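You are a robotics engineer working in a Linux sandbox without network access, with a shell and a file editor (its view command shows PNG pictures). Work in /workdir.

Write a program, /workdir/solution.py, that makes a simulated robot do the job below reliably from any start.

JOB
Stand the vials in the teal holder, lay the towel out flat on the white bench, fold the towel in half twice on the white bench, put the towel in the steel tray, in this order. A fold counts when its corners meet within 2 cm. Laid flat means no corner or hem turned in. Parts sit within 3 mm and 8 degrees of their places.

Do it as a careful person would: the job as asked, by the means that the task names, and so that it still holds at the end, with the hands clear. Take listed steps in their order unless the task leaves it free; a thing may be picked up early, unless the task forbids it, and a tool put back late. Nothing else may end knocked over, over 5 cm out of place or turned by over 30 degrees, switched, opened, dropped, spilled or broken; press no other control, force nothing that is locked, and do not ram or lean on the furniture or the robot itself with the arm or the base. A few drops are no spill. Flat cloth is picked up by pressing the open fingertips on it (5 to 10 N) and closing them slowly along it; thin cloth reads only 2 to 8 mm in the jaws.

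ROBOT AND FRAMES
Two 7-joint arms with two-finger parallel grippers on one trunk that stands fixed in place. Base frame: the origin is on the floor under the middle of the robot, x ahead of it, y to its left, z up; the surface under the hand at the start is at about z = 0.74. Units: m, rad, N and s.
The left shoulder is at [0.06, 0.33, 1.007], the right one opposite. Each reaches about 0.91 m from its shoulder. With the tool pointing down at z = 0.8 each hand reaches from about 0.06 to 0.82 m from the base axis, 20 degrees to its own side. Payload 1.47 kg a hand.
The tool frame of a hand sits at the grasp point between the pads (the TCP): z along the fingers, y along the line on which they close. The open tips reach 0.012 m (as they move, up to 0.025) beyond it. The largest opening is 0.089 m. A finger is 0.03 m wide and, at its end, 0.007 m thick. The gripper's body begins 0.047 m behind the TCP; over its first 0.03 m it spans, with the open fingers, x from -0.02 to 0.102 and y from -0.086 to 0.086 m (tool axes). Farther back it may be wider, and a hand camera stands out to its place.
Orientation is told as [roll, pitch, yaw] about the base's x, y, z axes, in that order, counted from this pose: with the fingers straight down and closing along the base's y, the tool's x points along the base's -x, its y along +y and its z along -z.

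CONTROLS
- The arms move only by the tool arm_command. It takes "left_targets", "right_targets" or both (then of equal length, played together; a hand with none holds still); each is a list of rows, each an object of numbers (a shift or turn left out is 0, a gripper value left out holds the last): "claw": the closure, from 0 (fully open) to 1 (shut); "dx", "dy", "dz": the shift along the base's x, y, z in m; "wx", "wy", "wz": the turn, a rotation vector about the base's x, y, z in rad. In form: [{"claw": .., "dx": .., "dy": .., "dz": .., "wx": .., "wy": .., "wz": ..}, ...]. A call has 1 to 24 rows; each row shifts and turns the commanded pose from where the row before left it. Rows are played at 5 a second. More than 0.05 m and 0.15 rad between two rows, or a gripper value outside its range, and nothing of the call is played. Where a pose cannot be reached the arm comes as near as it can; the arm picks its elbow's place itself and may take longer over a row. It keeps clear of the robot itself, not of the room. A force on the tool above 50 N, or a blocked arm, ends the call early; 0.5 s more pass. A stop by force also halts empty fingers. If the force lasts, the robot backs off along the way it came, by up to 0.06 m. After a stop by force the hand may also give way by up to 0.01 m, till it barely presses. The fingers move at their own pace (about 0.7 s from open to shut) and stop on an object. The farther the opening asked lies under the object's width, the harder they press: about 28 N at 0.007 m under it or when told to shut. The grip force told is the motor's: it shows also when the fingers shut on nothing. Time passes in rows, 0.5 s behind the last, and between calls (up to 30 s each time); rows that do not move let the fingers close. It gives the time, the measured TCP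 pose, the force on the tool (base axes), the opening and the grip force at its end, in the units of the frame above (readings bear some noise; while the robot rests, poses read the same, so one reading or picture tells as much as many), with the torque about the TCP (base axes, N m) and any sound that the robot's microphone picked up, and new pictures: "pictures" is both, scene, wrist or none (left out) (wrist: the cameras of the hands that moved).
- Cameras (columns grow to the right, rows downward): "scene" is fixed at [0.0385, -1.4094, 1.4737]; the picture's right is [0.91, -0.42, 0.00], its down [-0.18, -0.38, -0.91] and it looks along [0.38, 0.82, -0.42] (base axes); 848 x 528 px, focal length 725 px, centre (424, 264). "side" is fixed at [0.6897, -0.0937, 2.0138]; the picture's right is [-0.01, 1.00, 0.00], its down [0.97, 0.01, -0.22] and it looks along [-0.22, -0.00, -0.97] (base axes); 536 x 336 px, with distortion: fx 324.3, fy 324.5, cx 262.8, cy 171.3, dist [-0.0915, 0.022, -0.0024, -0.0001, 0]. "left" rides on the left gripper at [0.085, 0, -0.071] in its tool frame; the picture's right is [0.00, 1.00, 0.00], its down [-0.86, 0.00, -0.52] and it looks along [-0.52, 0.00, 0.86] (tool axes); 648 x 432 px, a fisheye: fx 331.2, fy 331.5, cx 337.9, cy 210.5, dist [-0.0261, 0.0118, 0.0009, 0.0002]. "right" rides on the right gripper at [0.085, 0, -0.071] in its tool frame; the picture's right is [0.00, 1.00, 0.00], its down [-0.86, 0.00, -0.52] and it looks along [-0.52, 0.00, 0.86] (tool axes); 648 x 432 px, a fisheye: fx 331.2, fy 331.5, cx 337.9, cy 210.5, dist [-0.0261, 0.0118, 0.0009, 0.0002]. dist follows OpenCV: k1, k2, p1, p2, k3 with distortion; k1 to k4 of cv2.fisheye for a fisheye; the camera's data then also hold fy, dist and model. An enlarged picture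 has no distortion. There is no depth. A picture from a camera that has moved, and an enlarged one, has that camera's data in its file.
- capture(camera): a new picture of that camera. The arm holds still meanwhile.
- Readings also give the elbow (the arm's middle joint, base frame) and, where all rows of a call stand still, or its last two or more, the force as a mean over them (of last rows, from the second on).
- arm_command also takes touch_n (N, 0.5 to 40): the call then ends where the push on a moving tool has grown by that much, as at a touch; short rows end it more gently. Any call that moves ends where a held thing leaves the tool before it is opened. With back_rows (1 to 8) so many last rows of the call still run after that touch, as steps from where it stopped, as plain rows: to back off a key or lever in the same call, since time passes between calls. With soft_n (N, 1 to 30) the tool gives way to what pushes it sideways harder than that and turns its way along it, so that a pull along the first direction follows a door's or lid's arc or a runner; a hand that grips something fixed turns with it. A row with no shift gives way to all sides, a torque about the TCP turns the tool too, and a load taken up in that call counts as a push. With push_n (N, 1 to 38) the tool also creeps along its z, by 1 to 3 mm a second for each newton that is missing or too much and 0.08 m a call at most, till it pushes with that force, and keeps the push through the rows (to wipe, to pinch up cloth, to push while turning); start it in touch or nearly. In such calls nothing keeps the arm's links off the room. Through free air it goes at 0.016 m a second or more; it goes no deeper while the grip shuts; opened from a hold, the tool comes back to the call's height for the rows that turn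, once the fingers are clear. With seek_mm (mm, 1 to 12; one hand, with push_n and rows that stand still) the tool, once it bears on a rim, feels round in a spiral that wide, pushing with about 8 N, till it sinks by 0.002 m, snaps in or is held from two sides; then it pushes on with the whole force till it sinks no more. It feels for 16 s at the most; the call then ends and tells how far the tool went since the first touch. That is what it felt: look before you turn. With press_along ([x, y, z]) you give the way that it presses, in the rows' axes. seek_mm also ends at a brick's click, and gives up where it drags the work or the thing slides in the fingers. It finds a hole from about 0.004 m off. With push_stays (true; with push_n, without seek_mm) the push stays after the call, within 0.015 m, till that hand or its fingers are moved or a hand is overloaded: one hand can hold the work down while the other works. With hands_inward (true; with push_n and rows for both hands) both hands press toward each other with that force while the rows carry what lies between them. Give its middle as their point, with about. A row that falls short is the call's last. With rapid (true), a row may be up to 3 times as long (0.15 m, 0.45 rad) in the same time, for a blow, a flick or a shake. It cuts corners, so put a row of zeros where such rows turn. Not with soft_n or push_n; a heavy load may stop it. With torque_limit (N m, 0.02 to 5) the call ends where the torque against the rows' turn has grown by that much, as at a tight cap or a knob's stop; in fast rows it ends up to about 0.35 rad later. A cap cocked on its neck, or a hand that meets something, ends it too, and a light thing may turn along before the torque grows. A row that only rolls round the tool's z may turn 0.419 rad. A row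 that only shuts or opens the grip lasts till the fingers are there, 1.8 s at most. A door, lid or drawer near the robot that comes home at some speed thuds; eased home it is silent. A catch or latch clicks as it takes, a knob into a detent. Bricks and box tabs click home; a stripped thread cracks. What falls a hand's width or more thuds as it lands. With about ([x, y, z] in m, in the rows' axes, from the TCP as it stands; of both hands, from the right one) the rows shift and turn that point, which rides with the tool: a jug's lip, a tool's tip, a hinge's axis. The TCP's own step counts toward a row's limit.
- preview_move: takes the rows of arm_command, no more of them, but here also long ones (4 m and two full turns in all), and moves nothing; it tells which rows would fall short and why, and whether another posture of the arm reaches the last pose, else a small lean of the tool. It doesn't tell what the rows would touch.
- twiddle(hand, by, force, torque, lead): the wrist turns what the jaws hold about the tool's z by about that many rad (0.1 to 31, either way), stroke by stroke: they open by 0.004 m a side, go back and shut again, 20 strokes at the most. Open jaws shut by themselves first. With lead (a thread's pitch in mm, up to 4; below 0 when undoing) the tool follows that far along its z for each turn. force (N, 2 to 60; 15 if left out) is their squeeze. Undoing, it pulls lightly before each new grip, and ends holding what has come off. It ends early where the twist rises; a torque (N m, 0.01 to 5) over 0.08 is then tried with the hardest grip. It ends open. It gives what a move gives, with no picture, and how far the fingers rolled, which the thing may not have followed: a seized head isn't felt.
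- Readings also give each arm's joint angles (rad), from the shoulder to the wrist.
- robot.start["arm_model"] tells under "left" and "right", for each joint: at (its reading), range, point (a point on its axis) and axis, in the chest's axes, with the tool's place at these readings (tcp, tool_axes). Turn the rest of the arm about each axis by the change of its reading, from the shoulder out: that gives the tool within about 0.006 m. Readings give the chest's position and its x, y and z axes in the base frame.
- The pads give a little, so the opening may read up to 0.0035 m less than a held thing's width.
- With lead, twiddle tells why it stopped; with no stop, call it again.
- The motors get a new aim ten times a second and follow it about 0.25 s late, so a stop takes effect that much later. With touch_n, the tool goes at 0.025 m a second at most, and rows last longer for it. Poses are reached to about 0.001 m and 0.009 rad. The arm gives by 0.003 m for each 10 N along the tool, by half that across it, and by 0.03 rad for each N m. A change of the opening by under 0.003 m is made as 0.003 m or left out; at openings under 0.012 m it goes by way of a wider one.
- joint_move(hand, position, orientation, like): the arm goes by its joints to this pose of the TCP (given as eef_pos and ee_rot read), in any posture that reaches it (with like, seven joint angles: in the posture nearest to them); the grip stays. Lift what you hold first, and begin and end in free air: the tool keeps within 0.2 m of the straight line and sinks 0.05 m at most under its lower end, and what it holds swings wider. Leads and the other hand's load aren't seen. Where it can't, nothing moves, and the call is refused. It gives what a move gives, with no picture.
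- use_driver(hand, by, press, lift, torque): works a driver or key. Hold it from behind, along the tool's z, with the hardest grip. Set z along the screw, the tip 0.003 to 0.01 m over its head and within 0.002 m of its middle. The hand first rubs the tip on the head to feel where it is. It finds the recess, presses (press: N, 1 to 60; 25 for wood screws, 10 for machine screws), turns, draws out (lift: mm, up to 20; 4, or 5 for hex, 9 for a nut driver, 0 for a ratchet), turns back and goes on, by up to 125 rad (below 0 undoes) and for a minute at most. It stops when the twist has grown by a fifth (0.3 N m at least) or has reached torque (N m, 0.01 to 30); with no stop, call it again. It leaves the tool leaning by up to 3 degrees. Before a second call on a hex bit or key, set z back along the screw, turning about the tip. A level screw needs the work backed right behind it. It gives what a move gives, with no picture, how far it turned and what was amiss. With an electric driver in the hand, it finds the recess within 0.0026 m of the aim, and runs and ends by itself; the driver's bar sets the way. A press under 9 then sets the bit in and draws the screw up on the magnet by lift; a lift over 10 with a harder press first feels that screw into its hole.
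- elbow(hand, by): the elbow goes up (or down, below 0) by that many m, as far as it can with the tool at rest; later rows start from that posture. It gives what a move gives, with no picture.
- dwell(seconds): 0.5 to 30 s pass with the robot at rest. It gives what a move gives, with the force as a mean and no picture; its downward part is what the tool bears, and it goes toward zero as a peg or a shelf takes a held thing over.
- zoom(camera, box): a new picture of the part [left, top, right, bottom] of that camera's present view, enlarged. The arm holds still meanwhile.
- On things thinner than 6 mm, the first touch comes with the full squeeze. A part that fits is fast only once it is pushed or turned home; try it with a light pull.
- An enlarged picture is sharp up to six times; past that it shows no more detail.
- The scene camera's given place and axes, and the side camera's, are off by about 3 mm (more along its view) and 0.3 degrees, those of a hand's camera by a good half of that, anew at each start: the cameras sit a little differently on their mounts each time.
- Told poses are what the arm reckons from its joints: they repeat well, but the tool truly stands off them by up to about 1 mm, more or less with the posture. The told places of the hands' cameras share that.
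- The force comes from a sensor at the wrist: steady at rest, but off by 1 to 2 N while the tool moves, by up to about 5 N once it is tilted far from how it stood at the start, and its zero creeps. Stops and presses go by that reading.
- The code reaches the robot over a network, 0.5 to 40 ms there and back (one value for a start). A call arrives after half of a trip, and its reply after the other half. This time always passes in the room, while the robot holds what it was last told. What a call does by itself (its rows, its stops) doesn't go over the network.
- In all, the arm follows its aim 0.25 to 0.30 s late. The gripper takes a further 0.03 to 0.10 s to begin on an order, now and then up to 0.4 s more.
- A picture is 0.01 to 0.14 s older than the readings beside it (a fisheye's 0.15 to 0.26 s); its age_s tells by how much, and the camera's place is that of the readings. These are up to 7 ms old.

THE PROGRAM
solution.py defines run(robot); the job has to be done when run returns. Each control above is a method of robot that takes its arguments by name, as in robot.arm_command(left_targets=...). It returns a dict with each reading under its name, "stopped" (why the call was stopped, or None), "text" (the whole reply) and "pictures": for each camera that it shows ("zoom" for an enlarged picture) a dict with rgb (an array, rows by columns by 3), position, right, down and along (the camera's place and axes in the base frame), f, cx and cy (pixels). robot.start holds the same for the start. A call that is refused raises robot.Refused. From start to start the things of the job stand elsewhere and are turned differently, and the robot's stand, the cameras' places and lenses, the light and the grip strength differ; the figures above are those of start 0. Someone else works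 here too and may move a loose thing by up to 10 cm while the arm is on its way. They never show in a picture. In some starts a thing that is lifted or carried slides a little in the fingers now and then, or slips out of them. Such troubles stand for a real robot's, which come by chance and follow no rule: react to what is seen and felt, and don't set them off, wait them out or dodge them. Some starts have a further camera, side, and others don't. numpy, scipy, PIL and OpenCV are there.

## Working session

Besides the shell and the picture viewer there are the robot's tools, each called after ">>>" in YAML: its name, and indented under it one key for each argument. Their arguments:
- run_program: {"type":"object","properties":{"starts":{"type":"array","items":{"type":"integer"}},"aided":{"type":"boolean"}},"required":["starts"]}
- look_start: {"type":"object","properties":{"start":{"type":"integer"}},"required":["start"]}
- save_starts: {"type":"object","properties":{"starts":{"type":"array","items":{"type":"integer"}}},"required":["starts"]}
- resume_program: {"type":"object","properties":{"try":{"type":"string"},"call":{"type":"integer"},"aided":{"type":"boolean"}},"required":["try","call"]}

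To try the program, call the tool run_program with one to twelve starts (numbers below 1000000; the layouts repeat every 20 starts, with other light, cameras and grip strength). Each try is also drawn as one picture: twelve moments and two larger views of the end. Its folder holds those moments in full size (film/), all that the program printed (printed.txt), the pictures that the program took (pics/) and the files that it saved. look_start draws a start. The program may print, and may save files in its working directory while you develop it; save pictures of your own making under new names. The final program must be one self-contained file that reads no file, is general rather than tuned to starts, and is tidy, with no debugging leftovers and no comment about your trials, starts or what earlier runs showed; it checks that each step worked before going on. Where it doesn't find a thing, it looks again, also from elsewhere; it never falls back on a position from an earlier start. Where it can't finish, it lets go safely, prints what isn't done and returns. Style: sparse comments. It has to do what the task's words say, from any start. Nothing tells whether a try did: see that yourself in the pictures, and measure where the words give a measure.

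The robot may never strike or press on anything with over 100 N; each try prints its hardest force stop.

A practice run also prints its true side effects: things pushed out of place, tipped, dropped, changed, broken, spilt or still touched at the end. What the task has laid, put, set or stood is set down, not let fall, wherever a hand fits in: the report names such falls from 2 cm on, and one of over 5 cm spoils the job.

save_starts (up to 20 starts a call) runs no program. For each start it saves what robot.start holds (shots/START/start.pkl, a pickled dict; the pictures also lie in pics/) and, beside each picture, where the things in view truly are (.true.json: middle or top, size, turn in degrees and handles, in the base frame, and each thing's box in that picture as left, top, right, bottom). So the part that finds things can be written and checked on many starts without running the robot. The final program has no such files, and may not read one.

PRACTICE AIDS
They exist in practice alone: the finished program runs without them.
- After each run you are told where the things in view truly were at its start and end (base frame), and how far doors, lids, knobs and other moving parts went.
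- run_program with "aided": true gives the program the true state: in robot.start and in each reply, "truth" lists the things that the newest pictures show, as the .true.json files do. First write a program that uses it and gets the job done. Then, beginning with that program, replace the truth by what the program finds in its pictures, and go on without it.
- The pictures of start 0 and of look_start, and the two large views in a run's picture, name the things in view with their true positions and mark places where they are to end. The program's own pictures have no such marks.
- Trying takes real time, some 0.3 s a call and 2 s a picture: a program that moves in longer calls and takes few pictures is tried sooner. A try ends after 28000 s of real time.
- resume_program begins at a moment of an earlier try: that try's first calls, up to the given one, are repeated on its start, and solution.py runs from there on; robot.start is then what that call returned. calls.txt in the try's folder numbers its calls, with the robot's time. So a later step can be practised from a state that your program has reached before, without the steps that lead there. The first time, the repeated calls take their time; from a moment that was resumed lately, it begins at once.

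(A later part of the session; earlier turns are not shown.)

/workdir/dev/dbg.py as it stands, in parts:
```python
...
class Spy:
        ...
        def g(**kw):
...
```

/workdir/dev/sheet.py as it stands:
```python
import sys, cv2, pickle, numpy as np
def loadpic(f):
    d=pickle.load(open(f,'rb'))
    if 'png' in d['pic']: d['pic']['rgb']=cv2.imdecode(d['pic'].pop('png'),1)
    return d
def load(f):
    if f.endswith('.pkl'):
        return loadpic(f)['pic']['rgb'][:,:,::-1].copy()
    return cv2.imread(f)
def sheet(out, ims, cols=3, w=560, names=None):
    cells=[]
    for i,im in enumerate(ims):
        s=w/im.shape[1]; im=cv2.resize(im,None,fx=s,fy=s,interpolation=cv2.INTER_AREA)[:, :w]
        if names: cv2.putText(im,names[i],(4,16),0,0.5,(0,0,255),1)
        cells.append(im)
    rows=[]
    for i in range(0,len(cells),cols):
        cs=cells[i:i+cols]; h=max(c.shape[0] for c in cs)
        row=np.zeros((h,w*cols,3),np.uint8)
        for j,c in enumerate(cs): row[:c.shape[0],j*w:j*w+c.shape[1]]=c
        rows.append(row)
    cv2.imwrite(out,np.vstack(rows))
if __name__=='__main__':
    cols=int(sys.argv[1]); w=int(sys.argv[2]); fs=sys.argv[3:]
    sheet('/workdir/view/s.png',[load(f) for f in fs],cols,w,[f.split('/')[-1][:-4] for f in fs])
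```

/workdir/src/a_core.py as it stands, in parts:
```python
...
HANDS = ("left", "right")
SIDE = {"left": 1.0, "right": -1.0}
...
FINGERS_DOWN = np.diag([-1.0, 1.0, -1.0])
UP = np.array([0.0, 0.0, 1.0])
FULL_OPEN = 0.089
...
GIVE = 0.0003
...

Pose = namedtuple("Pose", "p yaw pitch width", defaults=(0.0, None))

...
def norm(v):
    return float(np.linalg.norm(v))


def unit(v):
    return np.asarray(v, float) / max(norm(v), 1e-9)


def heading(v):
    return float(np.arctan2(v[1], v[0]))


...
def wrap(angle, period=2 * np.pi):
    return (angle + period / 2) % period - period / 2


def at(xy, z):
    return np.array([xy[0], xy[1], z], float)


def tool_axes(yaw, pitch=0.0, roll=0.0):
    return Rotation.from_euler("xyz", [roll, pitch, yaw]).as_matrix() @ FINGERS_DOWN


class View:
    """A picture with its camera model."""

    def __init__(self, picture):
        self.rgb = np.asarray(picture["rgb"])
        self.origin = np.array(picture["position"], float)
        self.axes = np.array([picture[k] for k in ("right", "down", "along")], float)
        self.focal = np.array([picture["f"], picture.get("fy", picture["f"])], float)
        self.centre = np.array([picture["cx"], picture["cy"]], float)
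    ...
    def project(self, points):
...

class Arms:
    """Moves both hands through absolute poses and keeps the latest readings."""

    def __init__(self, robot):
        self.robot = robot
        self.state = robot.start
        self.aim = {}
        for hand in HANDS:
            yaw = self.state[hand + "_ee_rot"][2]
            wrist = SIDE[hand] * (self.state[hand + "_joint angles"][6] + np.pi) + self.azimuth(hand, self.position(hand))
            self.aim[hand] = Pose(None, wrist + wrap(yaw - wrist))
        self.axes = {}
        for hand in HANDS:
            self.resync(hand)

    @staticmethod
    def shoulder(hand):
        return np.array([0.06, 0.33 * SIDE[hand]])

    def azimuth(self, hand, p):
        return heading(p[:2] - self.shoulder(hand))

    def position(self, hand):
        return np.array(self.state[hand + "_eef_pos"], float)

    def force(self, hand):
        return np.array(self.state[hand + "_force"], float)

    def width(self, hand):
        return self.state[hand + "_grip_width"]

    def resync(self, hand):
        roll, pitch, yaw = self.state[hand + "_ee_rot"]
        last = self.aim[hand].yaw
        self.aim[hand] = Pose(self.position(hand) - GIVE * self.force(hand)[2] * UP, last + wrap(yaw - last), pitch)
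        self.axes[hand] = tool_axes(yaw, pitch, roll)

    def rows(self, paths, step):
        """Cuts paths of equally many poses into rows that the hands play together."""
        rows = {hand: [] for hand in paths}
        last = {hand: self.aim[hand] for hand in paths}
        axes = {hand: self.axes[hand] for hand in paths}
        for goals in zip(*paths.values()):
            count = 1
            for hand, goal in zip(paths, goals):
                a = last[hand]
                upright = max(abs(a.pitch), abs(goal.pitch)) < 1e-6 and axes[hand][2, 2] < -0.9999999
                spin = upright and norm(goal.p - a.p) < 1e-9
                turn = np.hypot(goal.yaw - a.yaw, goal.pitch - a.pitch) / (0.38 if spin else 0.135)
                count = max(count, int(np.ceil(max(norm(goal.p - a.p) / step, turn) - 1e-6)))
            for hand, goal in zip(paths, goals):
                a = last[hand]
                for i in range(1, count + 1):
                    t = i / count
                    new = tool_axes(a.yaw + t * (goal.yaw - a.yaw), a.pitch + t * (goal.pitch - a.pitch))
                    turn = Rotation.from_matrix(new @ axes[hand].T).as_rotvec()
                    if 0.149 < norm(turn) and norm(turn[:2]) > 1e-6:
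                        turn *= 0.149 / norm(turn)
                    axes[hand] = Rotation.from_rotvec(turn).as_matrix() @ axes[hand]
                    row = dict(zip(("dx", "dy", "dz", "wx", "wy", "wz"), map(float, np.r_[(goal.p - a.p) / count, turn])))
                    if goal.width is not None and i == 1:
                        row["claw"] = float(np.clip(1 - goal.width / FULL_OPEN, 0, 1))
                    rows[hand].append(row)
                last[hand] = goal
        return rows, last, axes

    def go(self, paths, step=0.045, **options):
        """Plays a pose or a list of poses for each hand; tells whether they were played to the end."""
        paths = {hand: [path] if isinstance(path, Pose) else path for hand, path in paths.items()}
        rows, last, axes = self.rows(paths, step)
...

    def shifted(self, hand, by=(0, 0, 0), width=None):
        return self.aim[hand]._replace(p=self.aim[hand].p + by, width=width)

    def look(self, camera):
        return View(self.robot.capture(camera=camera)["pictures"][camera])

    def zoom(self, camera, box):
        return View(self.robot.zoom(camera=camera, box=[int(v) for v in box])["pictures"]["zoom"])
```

```bash
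cd /workdir; cat runs/004_start16/log.txt; tail -3 runs/004_start16/calls.txt
```

```text
1 arm_command 7s t=24.7 L n5 [0.4688,-0.0294,1.2095] r[-0.0,-0.0,0.5] F[-0.3,-0.2,-0.7] w0.0024 j7 -1.94 R n5 [0.4001,-0.4003,1.0998] r[0.0,0.0,-0.4] F[-0.1,-0.1,-0.1] w0.0888 j7 -2.66 
2 arm_command 3s t=25.5 L n23 [0.4689,-0.0304,1.2091] r[-0.0,0.0,0.51] F[0.1,-0.4,-0.8] w0.0024 j7 -1.93  !! left hand out of reach,approached as far as the arm can: row 1 (row 1: the arm is stretched; short by 0.006 m and 0.122 rad)
3 arm_command 8s t=27.6 R n9 [0.4136,-0.1253,1.0658] r[0.0,-0.0,-0.12] F[-0.1,0.0,0.1] w0.0888 j7 -2.43  !! right hand out of reach,approached as far as the arm can: row 7 (row 7: the arm would meet the other arm; short by 0.036 m and 0.035 rad)
4 capture 2s {'camera': 'right'} [[0.501,-0.023,0.878],[0.456,-0.082,0.744],[0.416,-0.049,0.909],[0.477,-0.033,1.176]] open 0.13 top 1.204
5 capture 1s {'camera': 'side'} [[0.5,-0.024,0.878],[0.456,-0.083,0.744],[0.415,-0.049,0.909],[0.477,-0.033,1.176]] open 0.13 top 1.204
6 capture 2s {'camera': 'left'} [[0.5,-0.024,0.878],[0.456,-0.084,0.744],[0.415,-0.049,0.909],[0.477,-0.033,1.176]] open 0.13 top 1.204
16 27.6 s capture
17 27.6 s capture
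18 27.7 s capture
```

```bash
cd /workdir && cat src/a_core.py dev/dbg.py > solution.py; cat >> solution.py <<'EOF'
def run(robot):
    r = Spy(robot); a = Arms(r)
    a.go({'left': [Pose(at([0.47, 0.27], 0.80), 1.57), Pose(at([0.47, 0.33], 0.77), 1.57)]}, step=0.04)
    a.go({'left': [a.shifted('left', width=0.04), a.shifted('left'), a.shifted('left', [0, 0.01, 0.1]), Pose(at([0.4, 0.25], 1.1), 0.1, 0, 0.089)]})
    a.go({'right': Pose(at([0.40, -0.02], 1.05), 0)})
    a.look('right'); a.zoom('right', [250, 20, 648, 330])
EOF
```

```text
(no output)
```

>>> resume_program:
  try: "004_start16"
  call: 13
  aided: true

```text
start 16: the program ran to its end; ended at 36 s after 5 calls; force stops 0; side effects: none; picture: runs/005_start16/film.png
truly, at the start (base frame, m): spore vial middle [0.261, 0.24, 0.774], turned -90.0 degrees; spore vial middle [0.261, 0.195, 0.774], turned -90.0 degrees; spore vial middle [0.261, 0.15, 0.774], turned -90.0 degrees; towel middle [0.473, 0.19, 0.761], its own corners [[0.473, 0.168, 0.741], [0.423, 0.067, 0.75], [0.546, 0.221, 0.741], [0.496, 0.336, 0.741]], 24% lying open; white bench top [0.543, -0.105, 0.74], turned -90.0 degrees; tray top [0.427, -0.415, 0.744], turned -90.0 degrees; steel tray middle [0.409, -0.415, 0.76], turned -90.0 degrees
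truly, at the end (base frame, m): spore vial middle [0.261, 0.24, 0.774], turned -90.0 degrees; spore vial middle [0.261, 0.195, 0.774], turned -90.0 degrees; spore vial middle [0.261, 0.15, 0.774], turned -90.0 degrees; towel middle [0.46, 0.125, 0.753], its own corners [[0.482, 0.129, 0.741], [0.463, -0.049, 0.742], [0.406, 0.149, 0.749], [0.459, 0.343, 0.741]], 40% lying open; white bench top [0.543, -0.105, 0.74], turned -90.0 degrees; tray top [0.427, -0.415, 0.744], turned -90.0 degrees
```

```bash
cd /workdir; d=$(ls -d runs/* | tail -1); cat $d/log.txt; python3 dev/sheet.py 2 648 $d/p*.pkl
```

```text
1 arm_command 19s t=28.4 L n15 [0.4705,0.3284,0.7704] r[0.0,0.0,1.57] F[0.0,-1.1,0.0] w0.0024 j7 -1.68 
2 arm_command 10s t=32.6 L n16 [0.4007,0.2482,1.1007] r[0.0,0.01,0.1] F[-0.3,-0.5,-0.4] w0.0883 j7 -2.65 
3 arm_command 3s t=35.7 R n9 [0.4004,-0.0213,1.0504] r[-0.01,-0.0,-0.01] F[0.0,0.1,0.0] w0.0888 j7 -2.38 
4 capture 2s {'camera': 'right'} [[0.482,0.129,0.741],[0.463,-0.049,0.742],[0.406,0.149,0.749],[0.459,0.343,0.741]] open 0.4 top 0.782
5 zoom 2s {'camera': 'right','box': [250,20,648,330]} [[0.482,0.129,0.741],[0.463,-0.049,0.742],[0.406,0.149,0.749],[0.459,0.343,0.741]] open 0.4 top 0.782
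```

View /workdir/view/s.png

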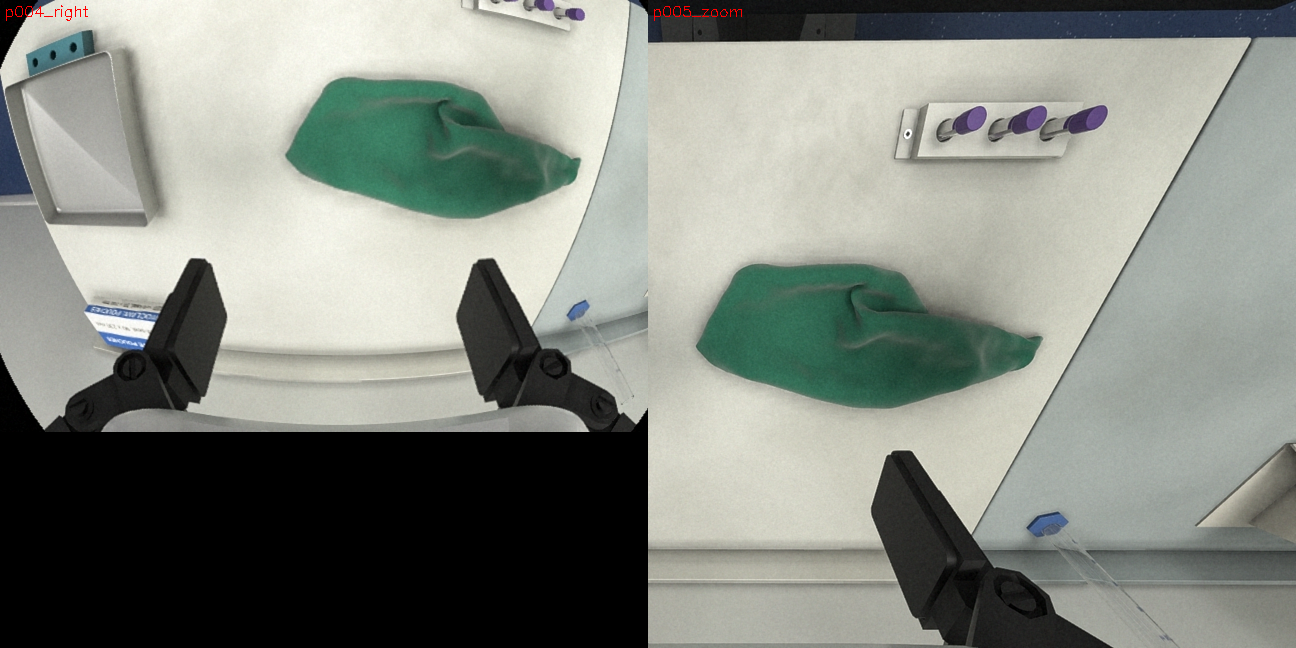

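```bash
cd /workdir && cat > dev/exp.py <<'EOF'

def pinch(a, goals, width=0.04, press=7.0, n=4, hover=0.83):
    a.go({h: [Pose(at(g[0], hover), g[1], 0, width), Pose(at(g[0], 0.785), g[1])] for h, g in goals.items()})
    a.go({h: [Pose(at(g[0], 0.772), g[1]), Pose(at(g[0], 0.767), g[1]), Pose(at(g[0], 0.7645), g[1])] for h, g in goals.items()})
    paths = {}
    for h in goals:
        dz = np.clip((a.force(h)[2] - press) * GIVE, -0.002, 0.01)
        paths[h] = [a.shifted(h, [0, 0, dz])] + [a.shifted(h, [0, 0, dz], w) for w in np.linspace(width, 0, n + 1)[1:]]
    a.go(paths)
def release(a, hands, width=0.04, away=(0, 0)):
    a.go({h: [a.shifted(h, width=width), a.shifted(h, [away[0], away[1], 0.02]), a.shifted(h, [away[0], away[1], 0.08])] for h in hands})
def overview(a, x=0.36, y=0.0):
    a.go({'left': Pose(at([x, y + 0.13], 1.1), 0.1, 0, 0.089), 'right': Pose(at([x, y - 0.13], 1.1), -0.1, 0, 0.089)})
EOF
cat src/a_core.py dev/dbg.py dev/exp.py > solution.py; cat >> solution.py <<'EOF'
def run(robot):
    r = Spy(robot); a = Arms(r)
    pinch(a, {'left': ([0.495, 0.318], 1.57), 'right': ([0.432, 0.083], -2.0)})
    a.look('right')
    a.go({'left': [a.shifted('left', [0, 0, 0.1]), Pose(at([0.38, 0.15], 1.03), 1.57)], 'right': [a.shifted('right', [0, 0, 0.1]), Pose(at([0.38, -0.19], 1.03), -1.57)]})
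    for i in range(8):
        a.go({'left': a.shifted('left', [0, 0.005, 0]), 'right': a.shifted('right', [0, -0.005, 0])})
        if a.force('right')[1] - a.force('left')[1] > 4: break
    a.zoom('scene', [200, 60, 520, 330]); a.look('left')
    a.go({h: [a.shifted(h, [0.0, 0, -0.05]), a.shifted(h, [0.1, 0, -0.14]), a.shifted(h, [0.22, 0, -0.235]), a.shifted(h, [0.28, 0, -0.258])] for h in HANDS}, step=0.035)
    release(a, HANDS)
    overview(a, 0.45)
    a.look('right')
EOF
```

```text
(no output)
```

>>> run_program:
  starts: [16]
  aided: true

```text
start 16: the program ran to its end; ended at 31 s after 19 calls; force stops 0; side effects: none; picture: runs/006_start16/film.png
truly, at the start (base frame, m): spore vial middle [0.261, 0.24, 0.774], turned -90.0 degrees; spore vial middle [0.261, 0.195, 0.774], turned -90.0 degrees; spore vial middle [0.261, 0.15, 0.774], turned -90.0 degrees; towel middle [0.473, 0.19, 0.761], its own corners [[0.473, 0.168, 0.741], [0.423, 0.067, 0.75], [0.546, 0.221, 0.741], [0.496, 0.336, 0.741]], 24% lying open; white bench top [0.543, -0.105, 0.74], turned -90.0 degrees; tray top [0.427, -0.415, 0.744], turned -90.0 degrees; steel tray middle [0.409, -0.415, 0.76], turned -90.0 degrees
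truly, at the end (base frame, m): spore vial middle [0.261, 0.24, 0.774], turned -90.0 degrees; spore vial middle [0.261, 0.195, 0.774], turned -90.0 degrees; spore vial middle [0.261, 0.15, 0.774], turned -90.0 degrees; towel middle [0.599, 0.003, 0.746], its own corners [[0.404, 0.0, 0.741], [0.646, -0.228, 0.761], [0.489, 0.054, 0.741], [0.677, 0.221, 0.741]], 56% lying open; white bench top [0.543, -0.105, 0.74], turned -90.0 degrees; tray top [0.427, -0.415, 0.744], turned -90.0 degrees
```

```bash
cd /workdir; d=$(ls -d runs/* | tail -1); cat $d/log.txt | sed 's/ r\[[^]]*\]//g; s/ j7 [-0-9.]*//g; s/arm_command//'; python3 dev/sheet.py 2 560 $d/p*.pkl
```

```text
1  8s t=4.0 L n16 [0.4954,0.3185,0.7853] F[-0.1,-0.1,0.2] w0.0397 R n16 [0.4323,0.083,0.7843] F[-0.2,-0.1,-0.1] w0.0397 
2  4s t=5.2 L n3 [0.4956,0.3182,0.7653] F[-0.2,-0.2,2.4] w0.0400 R n3 [0.4327,0.0841,0.766] F[-0.4,0.3,2.4] w0.0400 
3  30s t=12.4 L n5 [0.4963,0.3182,0.766] F[-2.1,0.0,6.6] w0.0029 R n5 [0.4329,0.0845,0.7663] F[0.1,-0.6,6.3] w0.0013 
4 capture 3s {'camera': 'right'} [[0.473,0.168,0.741],[0.427,0.076,0.741],[0.546,0.221,0.741],[0.496,0.335,0.741]] open 0.23 top 0.809
5  20s t=16.0 L n11 [0.3801,0.151,1.0308] F[-0.2,-0.8,-0.3] w0.0029 R n11 [0.3812,-0.1883,1.0311] F[-0.2,0.1,0.0] w0.0013 
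6  3s t=16.8 L n1 [0.3802,0.1555,1.0307] F[-0.1,-0.5,-0.5] w0.0029 R n1 [0.3807,-0.1943,1.0309] F[0.0,0.1,0.0] w0.0013 
7  3s t=17.5 L n1 [0.3797,0.1612,1.0304] F[-0.2,-0.4,-0.5] w0.0029 R n1 [0.3806,-0.1985,1.0306] F[0.1,0.1,0.0] w0.0013 
8  6s t=19.1 L n1 [0.3801,0.1656,1.0305] F[0.5,-0.7,-0.6] w0.0029 R n1 [0.3801,-0.2039,1.0305] F[0.1,0.2,-0.1] w0.0013 
9  3s t=19.8 L n1 [0.3808,0.1712,1.0304] F[-0.4,-0.3,-1.0] w0.0029 R n1 [0.3798,-0.2094,1.0306] F[0.0,0.2,-0.1] w0.0013 
10  3s t=20.6 L n1 [0.3798,0.1759,1.0305] F[0.1,-0.1,-0.7] w0.0029 R n1 [0.3804,-0.2143,1.0303] F[-0.1,0.0,0.0] w0.0013 
11  3s t=21.4 L n1 [0.3803,0.1807,1.0303] F[0.4,-0.5,-0.2] w0.0029 R n1 [0.38,-0.2192,1.0299] F[0.1,0.2,0.1] w0.0013 
12  3s t=22.1 L n1 [0.3798,0.1854,1.03] F[0.1,-0.3,-0.3] w0.0029 R n1 [0.3798,-0.2238,1.0299] F[0.0,0.2,-0.1] w0.0013 
13  3s t=22.9 L n1 [0.3801,0.1906,1.0301] F[-0.1,-0.3,-0.3] w0.0029 R n1 [0.3804,-0.2291,1.0298] F[-0.1,0.3,-0.1] w0.0013 
14 zoom 3s {'camera': 'scene','box': [200,60,520,330]} [[0.384,0.002,0.751],[0.369,-0.228,0.992],[0.379,0.054,0.823],[0.38,0.207,1.005]] open 0.19 top 1.029
15 capture 2s {'camera': 'left'} [[0.384,0.002,0.751],[0.369,-0.228,0.992],[0.379,0.054,0.823],[0.38,0.207,1.005]] open 0.19 top 1.029
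16  16s t=26.3 L n13 [0.6608,0.191,0.7726] F[-0.1,-0.6,-0.5] w0.0029 R n13 [0.66,-0.2287,0.7721] F[-0.2,0.2,0.5] w0.0013 
17  7s t=28.2 L n4 [0.6598,0.1902,0.8529] F[-0.5,-0.7,-0.1] w0.0400 R n4 [0.6594,-0.2287,0.8524] F[-0.2,0.0,0.0] w0.0403 
18  5s t=31.0 L n11 [0.4498,0.1299,1.0997] F[-0.1,-0.4,-0.7] w0.0888 R n11 [0.45,-0.1295,1.0996] F[0.0,0.0,-0.4] w0.0888 
19 capture 2s {'camera': 'right'} [[0.404,0.0,0.741],[0.646,-0.228,0.761],[0.489,0.054,0.741],[0.677,0.221,0.741]] open 0.56 top 0.776
```

View /workdir/view/s.png

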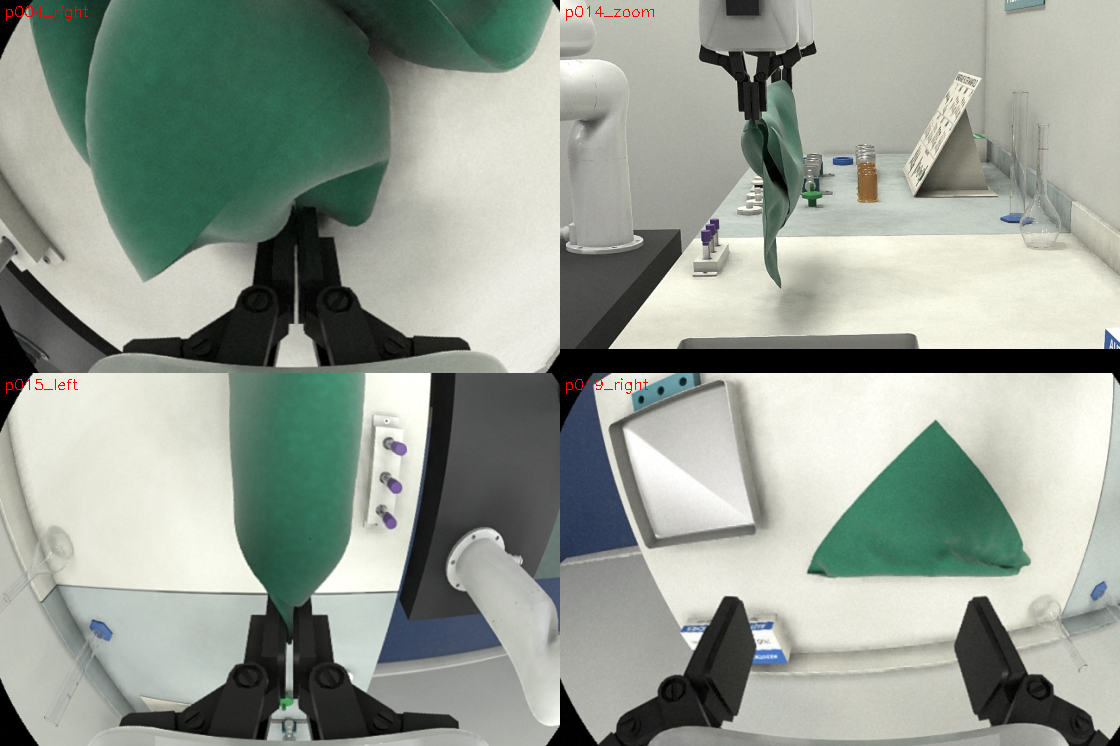

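```bash
cd /workdir && python3 - <<'EOF'
s=open('dev/exp.py').read()
s=s.replace("[a.shifted(h, [0, 0, dz], w) for w in np.linspace(width, 0, n + 1)[1:]]","[a.shifted(h, [0.0002 * (-1) ** i, 0, dz], max(w, 0)) for i, w in enumerate(np.linspace(width, -width / n * 1, n + 2)[1:])]").replace("n=4","n=6")
open('dev/exp.py','w').write(s)
EOF
cat > dev/show.sh <<'EOF'
cd /workdir; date; d=$(ls -d runs/* | tail -1); cat $d/log.txt | sed 's/ r\[[^]]*\]//g; s/ j7 [-0-9.]*//g; s/arm_command//' | grep -E "${3:-.}"; cat $d/printed.txt | tail -30; python3 dev/sheet.py ${1:-3} ${2:-500} $d/p*.pkl
EOF
cat src/a_core.py dev/dbg.py dev/exp.py > solution.py; cat >> solution.py <<'EOF'
def run(robot):
    r = Spy(robot); a = Arms(r)
    pinch(a, {'left': ([0.668, 0.208], 1.2), 'right': ([0.42, 0.0], -3.14)})
    a.look('right')
    a.go({'left': [a.shifted('left', [-0.03, -0.03, 0.1]), Pose(at([0.42, 0.15], 1.12), 1.2)], 'right': [a.shifted('right', [0, 0, 0.1]), Pose(at([0.42, -0.15], 1.12), -1.2)]})
    for i in range(6):
        a.go({'left': a.shifted('left', [0, 0.004, 0]), 'right': a.shifted('right', [0, -0.004, 0])})
        if a.force('right')[1] - a.force('left')[1] > 4: break
    a.zoom('scene', [200, 0, 520, 330])
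    a.go({h: [a.shifted(h, [-0.12, 0, -0.0]), a.shifted(h, [-0.08, 0, -0.06]), a.shifted(h, [0.17, 0, -0.3])._replace(yaw=0.8 * SIDE[h]), a.shifted(h, [0.25, 0, -0.35])._replace(yaw=0.8 * SIDE[h])] for h in HANDS}, step=0.035)
    a.look('right'); a.look('left')
    release(a, HANDS)
    overview(a, 0.42)
    a.look('right')
EOF
```

```text
(no output)
```

>>> resume_program:
  try: "006_start16"
  call: 18
  aided: true

```text
start 16: the program ran to its end; ended at 64 s after 15 calls; force stops 0; side effects: none; picture: runs/007_start16/film.png
truly, at the start (base frame, m): spore vial middle [0.261, 0.24, 0.774], turned -90.0 degrees; spore vial middle [0.261, 0.195, 0.774], turned -90.0 degrees; spore vial middle [0.261, 0.15, 0.774], turned -90.0 degrees; towel middle [0.473, 0.19, 0.761], its own corners [[0.473, 0.168, 0.741], [0.423, 0.067, 0.75], [0.546, 0.221, 0.741], [0.496, 0.336, 0.741]], 24% lying open; white bench top [0.543, -0.105, 0.74], turned -90.0 degrees; tray top [0.427, -0.415, 0.744], turned -90.0 degrees; steel tray middle [0.409, -0.415, 0.76], turned -90.0 degrees
truly, at the end (base frame, m): spore vial middle [0.261, 0.24, 0.774], turned -90.0 degrees; spore vial middle [0.261, 0.195, 0.774], turned -90.0 degrees; spore vial middle [0.261, 0.15, 0.774], turned -90.0 degrees; towel middle [0.516, 0.003, 0.742], its own corners [[0.687, -0.168, 0.751], [0.343, -0.172, 0.741], [0.346, 0.186, 0.741], [0.692, 0.166, 0.755]], 95% lying open; white bench top [0.543, -0.105, 0.74], turned -90.0 degrees; tray top [0.427, -0.415, 0.744], turned -90.0 degrees
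```

```bash
sh /workdir/dev/show.sh
```

```text
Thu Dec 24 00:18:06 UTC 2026
1  7s t=37.1 L n24 [0.6689,0.2075,0.7869] F[-0.1,0.1,0.1] w0.0397 R n24 [0.4198,-0.0004,0.7859] F[-0.1,0.0,0.0] w0.0397 
2  6s t=39.1 L n3 [0.6686,0.2083,0.7659] F[0.0,-0.2,-0.1] w0.0397 R n3 [0.4203,-0.0,0.7658] F[0.4,-0.1,1.9] w0.0397 
3  26s t=47.4 L n8 [0.6696,0.2079,0.7659] F[-0.3,0.1,3.8] w0.0024 R n8 [0.4209,0.0003,0.7663] F[0.5,0.0,5.2] w0.0029 
4 capture 3s {'camera': 'right'} [[0.402,0.001,0.741],[0.632,-0.223,0.761],[0.489,0.053,0.741],[0.672,0.216,0.741]] open 0.51 top 0.775
5  21s t=51.6 L n18 [0.4212,0.1499,1.1217] F[0.1,-0.1,-1.0] w0.0024 R n18 [0.4202,-0.1505,1.1201] F[-0.1,0.2,-0.5] w0.0024 
6  3s t=52.3 L n1 [0.4216,0.1543,1.1212] F[0.0,-0.6,-0.1] w0.0024 R n1 [0.4209,-0.154,1.1204] F[-0.1,0.0,-0.1] w0.0024 
7  2s t=53.1 L n1 [0.4211,0.1575,1.121] F[0.3,-0.4,-0.1] w0.0024 R n1 [0.4205,-0.1582,1.1203] F[0.1,0.4,-0.1] w0.0024 
8  4s t=53.9 L n1 [0.421,0.1612,1.1212] F[-0.2,-2.6,-0.5] w0.0024 R n1 [0.4201,-0.1617,1.1204] F[0.0,2.4,-0.1] w0.0024 
9 zoom 2s {'camera': 'scene','box': [200,0,520,330]} [[0.427,-0.18,1.094],[0.43,-0.172,0.777],[0.411,0.18,0.768],[0.424,0.169,1.097]] open 0.08 top 1.109
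10  21s t=58.5 L n20 [0.6702,0.1575,0.7731] F[0.4,-5.2,-0.2] w0.0024 R n20 [0.6693,-0.1577,0.7718] F[-0.2,4.5,1.3] w0.0019 
11 capture 2s {'camera': 'right'} [[0.682,-0.171,0.745],[0.343,-0.173,0.741],[0.346,0.186,0.741],[0.676,0.164,0.749]] open 0.88 top 0.761
12 capture 2s {'camera': 'left'} [[0.682,-0.172,0.745],[0.343,-0.173,0.741],[0.346,0.186,0.741],[0.676,0.164,0.748]] open 0.88 top 0.761
13  8s t=61.5 L n4 [0.6711,0.1617,0.8517] F[0.3,-0.4,-0.1] w0.0403 R n4 [0.6703,-0.1624,0.8504] F[-0.2,0.0,0.2] w0.0400 
14  3s t=64.5 L n8 [0.4227,0.13,1.1008] F[0.4,-0.1,-0.4] w0.0888 R n8 [0.4207,-0.1302,1.0996] F[-0.1,-0.2,0.1] w0.0888 
15 capture 2s {'camera': 'right'} [[0.687,-0.168,0.751],[0.343,-0.172,0.741],[0.346,0.186,0.741],[0.692,0.166,0.755]] open 0.95 top 0.759
```

View /workdir/view/s.png

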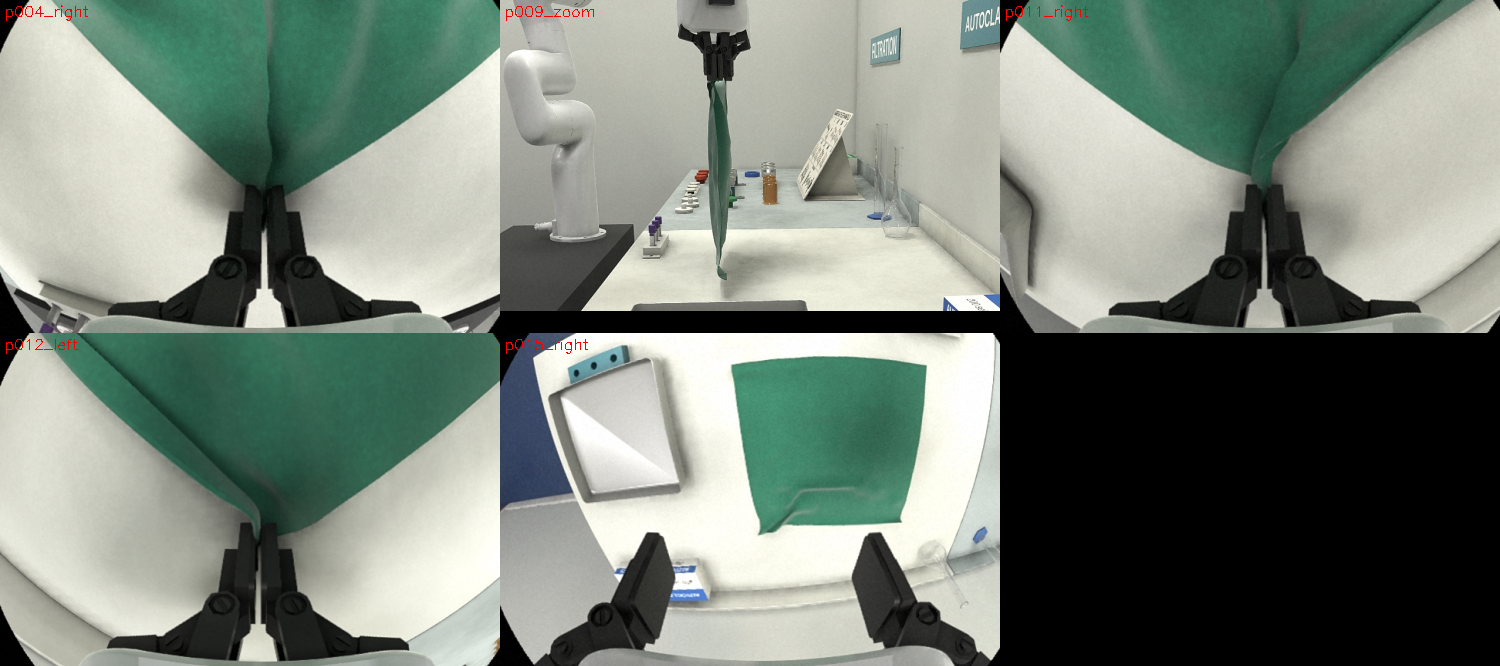

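```bash
cd /workdir && python3 - <<'EOF'
s=open('src/a_core.py').read()
s=s.replace('Pose = namedtuple("Pose", "p yaw pitch width", defaults=(0.0, None))','# lean: the way the fingers point from straight down, as a level vector whose length is the angle\nPose = namedtuple("Pose", "p yaw lean width", defaults=(np.zeros(2), None))')
s=s.replace('''def tool_axes(yaw, pitch=0.0, roll=0.0):
    return Rotation.from_euler("xyz", [roll, pitch, yaw]).as_matrix() @ FINGERS_DOWN
''','''def leaning(lean):
    return Rotation.from_rotvec([lean[1], -lean[0], 0.0]).as_matrix()


def tool_axes(yaw, lean):
    return leaning(lean) @ Rotation.from_rotvec(yaw * UP).as_matrix() @ FINGERS_DOWN
''')
i=s.index('class Arms:')
s=s[:i]+'''class Arms:
    """Moves both hands through absolute poses and keeps the latest readings."""

    def __init__(self, robot):
        self.robot = robot
        self.state = robot.start
        self.aim = {hand: self.measured(hand) for hand in HANDS}

    def position(self, hand):
        return np.array(self.state[hand + "_eef_pos"], float)

    def axes(self, hand):
        return Rotation.from_euler("xyz", self.state[hand + "_ee_rot"]).as_matrix() @ FINGERS_DOWN

    def force(self, hand):
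        return np.array(self.state[hand + "_force"], float)

    def width(self, hand):
        return self.state[hand + "_grip_width"]

    def measured(self, hand):
        p, axes = self.position(hand), self.axes(hand)
        lean = unit(axes[:2, 2]) * np.arccos(np.clip(-axes[2, 2], -1, 1))
        yaw = heading(-leaning(lean).T @ axes[:, 0])
        wrist = azimuth(hand, p) + SIDE[hand] * (self.state[hand + "_joint angles"][6] + np.pi)
        return Pose(p - GIVE * self.force(hand)[2] * UP, wrist + wrap(yaw - wrist), lean)

    def rows(self, paths, step):
        """Cuts paths of equally many poses into rows that the hands play together."""
        rows = {hand: [] for hand in paths}
        last = {hand: self.aim[hand] for hand in paths}
        for goals in zip(*paths.values()):
            legs = [(last[hand], goal) for hand, goal in zip(paths, goals)]
            need = max(max(norm(b.p - a.p) / step, (abs(b.yaw - a.yaw) + norm(b.lean - a.lean)) / 0.145) for a, b in legs)
            count = max(1, int(np.ceil(need - 1e-6)))
            for hand, (a, b) in zip(paths, legs):
                axes = [tool_axes(a.yaw + t * (b.yaw - a.yaw), a.lean + t * (b.lean - a.lean))
                        for t in np.linspace(0, 1, count + 1)]
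                for old, new in zip(axes, axes[1:]):
                    values = np.r_[(b.p - a.p) / count, Rotation.from_matrix(new @ old.T).as_rotvec()]
                    rows[hand].append(dict(zip(("dx", "dy", "dz", "wx", "wy", "wz"), map(float, values))))
                if b.width is not None:
                    rows[hand][-count]["claw"] = float(np.clip(1 - b.width / FULL_OPEN, 0, 1))
                last[hand] = b
        return rows

    def go(self, paths, step=0.045, **options):
        """Plays a pose or a list of poses for each hand; tells whether they were played to the end."""
        paths = {hand: [path] if isinstance(path, Pose) else path for hand, path in paths.items()}
        rows = self.rows(paths, step)
        for i in range(0, len(next(iter(rows.values()))), 24):
            targets = {hand + "_targets": r[i:i + 24] for hand, r in rows.items()}
            self.state = self.robot.arm_command(**targets, **options)
            cut = bool(self.state["stopped"]) or "out of reach" in self.state["text"]
            if cut:
                break
        for hand, path in paths.items():
            lost = cut or "push_n" in options or norm(path[-1].p - self.position(hand)) > 0.012
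            self.aim[hand] = self.measured(hand) if lost else path[-1]._replace(width=None)
        return not cut

'''+s[s.index('    def shifted'):]
s=s.replace('''class View:''','''def shoulder(hand):
    return np.array([0.06, 0.33 * SIDE[hand], 1.007])


def azimuth(hand, p):
    return heading(p[:2] - shoulder(hand)[:2])


class View:''')
open('src/a_core.py','w').write(s)
EOF
cat > dev/exp.py <<'EOF'

Z2 = np.zeros(2)
def pinch(a, goals, width=0.04, press=7.0, n=2, hover=0.83):
    a.go({h: [Pose(at(g[0], hover), g[1], width=width), Pose(at(g[0], 0.785), g[1]), Pose(at(g[0], 0.772), g[1]), Pose(at(g[0], 0.767), g[1]), Pose(at(g[0], 0.764), g[1])] for h, g in goals.items()})
    paths = {}
    for h in goals:
        dz = np.clip((a.force(h)[2] - press) * GIVE, -0.002, 0.01)
        paths[h] = [a.shifted(h, [0, 0, dz])] + [a.shifted(h, [0, 0, dz], w) for w in np.linspace(width, 0, n + 1)[1:]]
    a.go(paths)
def release(a, hands, width=0.04, away=(0, 0)):
    a.go({h: [a.shifted(h, width=width), a.shifted(h, [away[0], away[1], 0.0]), a.shifted(h, [away[0], away[1], 0.08])] for h in hands})
def overview(a, x=0.36, y=0.0):
    a.go({'left': Pose(at([x, y + 0.13], 1.1), 0.1, width=0.089), 'right': Pose(at([x, y - 0.13], 1.1), -0.1, width=0.089)})
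_sc = []
def spy(a, p, r=0.06):
    if not _sc: _sc.append(a.look('scene'))
    v = _sc[0]; u = v.project(p); k = r * v.focal[0] / norm(p - v.origin)
    a.zoom('scene', [u[0] - 1.6 * k, u[1] - k, u[0] + 1.6 * k, u[1] + k])
EOF
cat src/a_core.py dev/dbg.py dev/exp.py > solution.py; cat >> solution.py <<'EOF'
def run(robot):
    r = Spy(robot); a = Arms(r)
    pinch(a, {'left': ([0.346 + 0.012, 0.186 - 0.013], 1.57), 'right': ([0.343 + 0.006, -0.172 + 0.013], -1.57)}, n=1)
    a.look('right'); a.look('left')
    def arc(h, ts): return [a0[h]._replace(p=a0[h].p + [0.167 * (1 - np.cos(t)), -SIDE[h] * 0.002, 0.004 + 0.14 * np.sin(t)]) for t in ts]
    a0 = dict(a.aim)
    a.go({h: arc(h, np.linspace(0, np.pi, 17)[1:9]) for h in HANDS})
    spy(a, a.position('right') - 0.06 * UP, 0.12)
    a.go({h: arc(h, np.linspace(0, np.pi, 17)[9:]) for h in HANDS})
    a.look('right'); a.look('left')
    release(a, HANDS, 0.03, (0.03, 0))
    overview(a, 0.5)
    a.look('right')
    spy(a, np.array([0.6, -0.1, 0.75]), 0.08)
EOF
```

```text
(no output)
```

>>> resume_program:
  try: "007_start16"
  call: 32
  aided: true

```text
start 16: the program ran to its end; ended at 81 s after 14 calls; force stops 0; side effects: none; picture: runs/008_start16/film.png
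truly, at the start (base frame, m): spore vial middle [0.261, 0.24, 0.774], turned -90.0 degrees; spore vial middle [0.261, 0.195, 0.774], turned -90.0 degrees; spore vial middle [0.261, 0.15, 0.774], turned -90.0 degrees; towel middle [0.473, 0.19, 0.761], its own corners [[0.473, 0.168, 0.741], [0.423, 0.067, 0.75], [0.546, 0.221, 0.741], [0.496, 0.336, 0.741]], 24% lying open; white bench top [0.543, -0.105, 0.74], turned -90.0 degrees; tray top [0.427, -0.415, 0.744], turned -90.0 degrees; steel tray middle [0.409, -0.415, 0.76], turned -90.0 degrees
truly, at the end (base frame, m): spore vial middle [0.261, 0.24, 0.774], turned -90.0 degrees; spore vial middle [0.261, 0.195, 0.774], turned -90.0 degrees; spore vial middle [0.261, 0.15, 0.774], turned -90.0 degrees; towel middle [0.631, 0.001, 0.743], its own corners [[0.693, -0.177, 0.745], [0.737, -0.167, 0.758], [0.724, 0.184, 0.752], [0.689, 0.176, 0.741]], 56% lying open; white bench top [0.543, -0.105, 0.74], turned -90.0 degrees; tray top [0.427, -0.415, 0.744], turned -90.0 degrees
```

```bash
cd /workdir; rm $(ls -d runs/* | tail -1)/p*scene.pkl; sh /workdir/dev/show.sh 4 420
```

```text
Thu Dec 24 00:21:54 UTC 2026
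1  5s t=68.2 L n15 [0.3585,0.1724,0.7651] F[-1.2,0.0,3.3] w0.0400 R n15 [0.3498,-0.1582,0.7656] F[0.0,-1.3,5.4] w0.0397 
2  4s t=69.5 L n2 [0.3592,0.1721,0.766] F[0.3,-0.5,5.8] w0.0024 R n2 [0.3506,-0.1578,0.7663] F[1.0,0.0,6.4] w0.0024 
3 capture 2s {'camera': 'right'} [[0.676,-0.176,0.748],[0.35,-0.171,0.74],[0.359,0.185,0.741],[0.675,0.177,0.755]] open 0.95 top 0.755
4 capture 2s {'camera': 'left'} [[0.676,-0.176,0.748],[0.35,-0.171,0.74],[0.359,0.185,0.741],[0.675,0.177,0.755]] open 0.95 top 0.755
5  11s t=72.6 L n8 [0.5236,0.171,0.9074] F[-0.2,-0.4,-0.6] w0.0024 R n8 [0.5157,-0.1563,0.9076] F[0.2,-0.1,-0.1] w0.0024 
6 capture 1s {'camera': 'scene'} [[0.673,-0.177,0.748],[0.516,-0.17,0.881],[0.524,0.184,0.882],[0.675,0.176,0.755]] open 0.53 top 0.896
7 zoom 2s {'camera': 'scene','box': [268,170,515,324]} [[0.673,-0.177,0.748],[0.515,-0.17,0.882],[0.524,0.184,0.882],[0.675,0.176,0.755]] open 0.53 top 0.896
8  11s t=75.6 L n8 [0.691,0.1707,0.7674] F[-0.5,0.1,0.5] w0.0024 R n8 [0.6826,-0.1567,0.7684] F[-0.1,0.5,2.6] w0.0024 
9 capture 2s {'camera': 'right'} [[0.681,-0.176,0.741],[0.682,-0.17,0.742],[0.691,0.184,0.743],[0.683,0.176,0.741]] open 0.48 top 0.759
10 capture 2s {'camera': 'left'} [[0.681,-0.176,0.741],[0.682,-0.17,0.742],[0.691,0.184,0.743],[0.683,0.176,0.741]] open 0.48 top 0.759
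11  8s t=77.6 L n4 [0.7209,0.1702,0.8464] F[-0.2,-0.3,0.0] w0.0304 R n4 [0.7132,-0.1573,0.8475] F[-0.1,-0.1,0.3] w0.0304 
12  4s t=80.5 L n11 [0.4976,0.1296,1.1] F[-0.6,-0.1,0.3] w0.0888 R n11 [0.4996,-0.1296,1.1007] F[-0.2,-0.2,0.2] w0.0888 
13 capture 2s {'camera': 'right'} [[0.693,-0.177,0.745],[0.737,-0.167,0.758],[0.724,0.184,0.752],[0.689,0.176,0.741]] open 0.56 top 0.758
14 zoom 1s {'camera': 'scene','box': [365,248,518,344]} [[0.693,-0.177,0.745],[0.737,-0.167,0.758],[0.724,0.184,0.752],[0.689,0.176,0.741]] open 0.56 top 0.758
```

View /workdir/view/s.png

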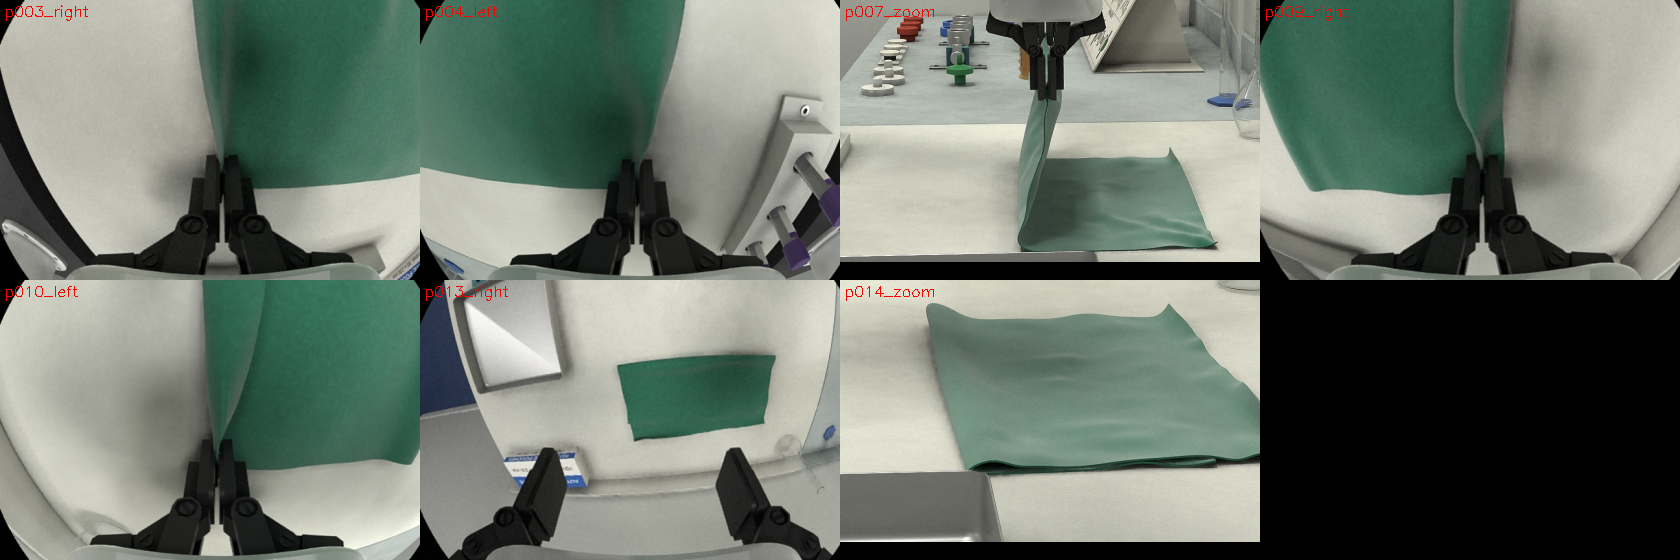

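```bash
cd /workdir && cat >> dev/exp.py <<'EOF'
def preview(a, paths):
    rows = {h: [] for h in paths}; last = dict(a.aim)
    for goals in zip(*paths.values()):
        n = int(np.ceil(max(abs(b.yaw - last[h].yaw) for h, b in zip(paths, goals)) / 2.0 + 1e-6))
        for h, b in zip(paths, goals):
            A = last[h]
            ax = [tool_axes(A.yaw + t * (b.yaw - A.yaw), A.lean + t * (b.lean - A.lean)) for t in np.linspace(0, 1, n + 1)]
            for o, w in zip(ax, ax[1:]):
                rows[h].append(dict(zip(("dx", "dy", "dz", "wx", "wy", "wz"), map(float, np.r_[(b.p - A.p) / n, Rotation.from_matrix(w @ o.T).as_rotvec()]))))
            last[h] = b
    return a.robot.preview_move(**{h + '_targets': r for h, r in rows.items()})
EOF
cat src/a_core.py dev/dbg.py dev/exp.py > solution.py; cat >> solution.py <<'EOF'
def run(robot):
    r = Spy(robot); a = Arms(r)
    overview(a, 0.42)
    first = True
    for x0 in (0.33, 0.39, 0.46):
        for y in (-0.2, -0.1, 0.0, 0.1, 0.2):
            far, near = 'left', 'right'
            t = _time.time()
            q = preview(a, {far: [Pose(at([x0 + 0.15, y + 0.1], 0.9), SIDE[far] * np.pi), Pose(at([x0 + 0.15, y], 0.77), SIDE[far] * np.pi)], near: [Pose(at([x0, y - 0.1], 0.9), 0.0), Pose(at([x0, y], 0.77), 0.0)]})
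            if first: print(q, _time.time() - t); first = False
            print(x0, y, q['text'].replace('\n', ' ')[:200])
EOF
```

```text
(no output)
```

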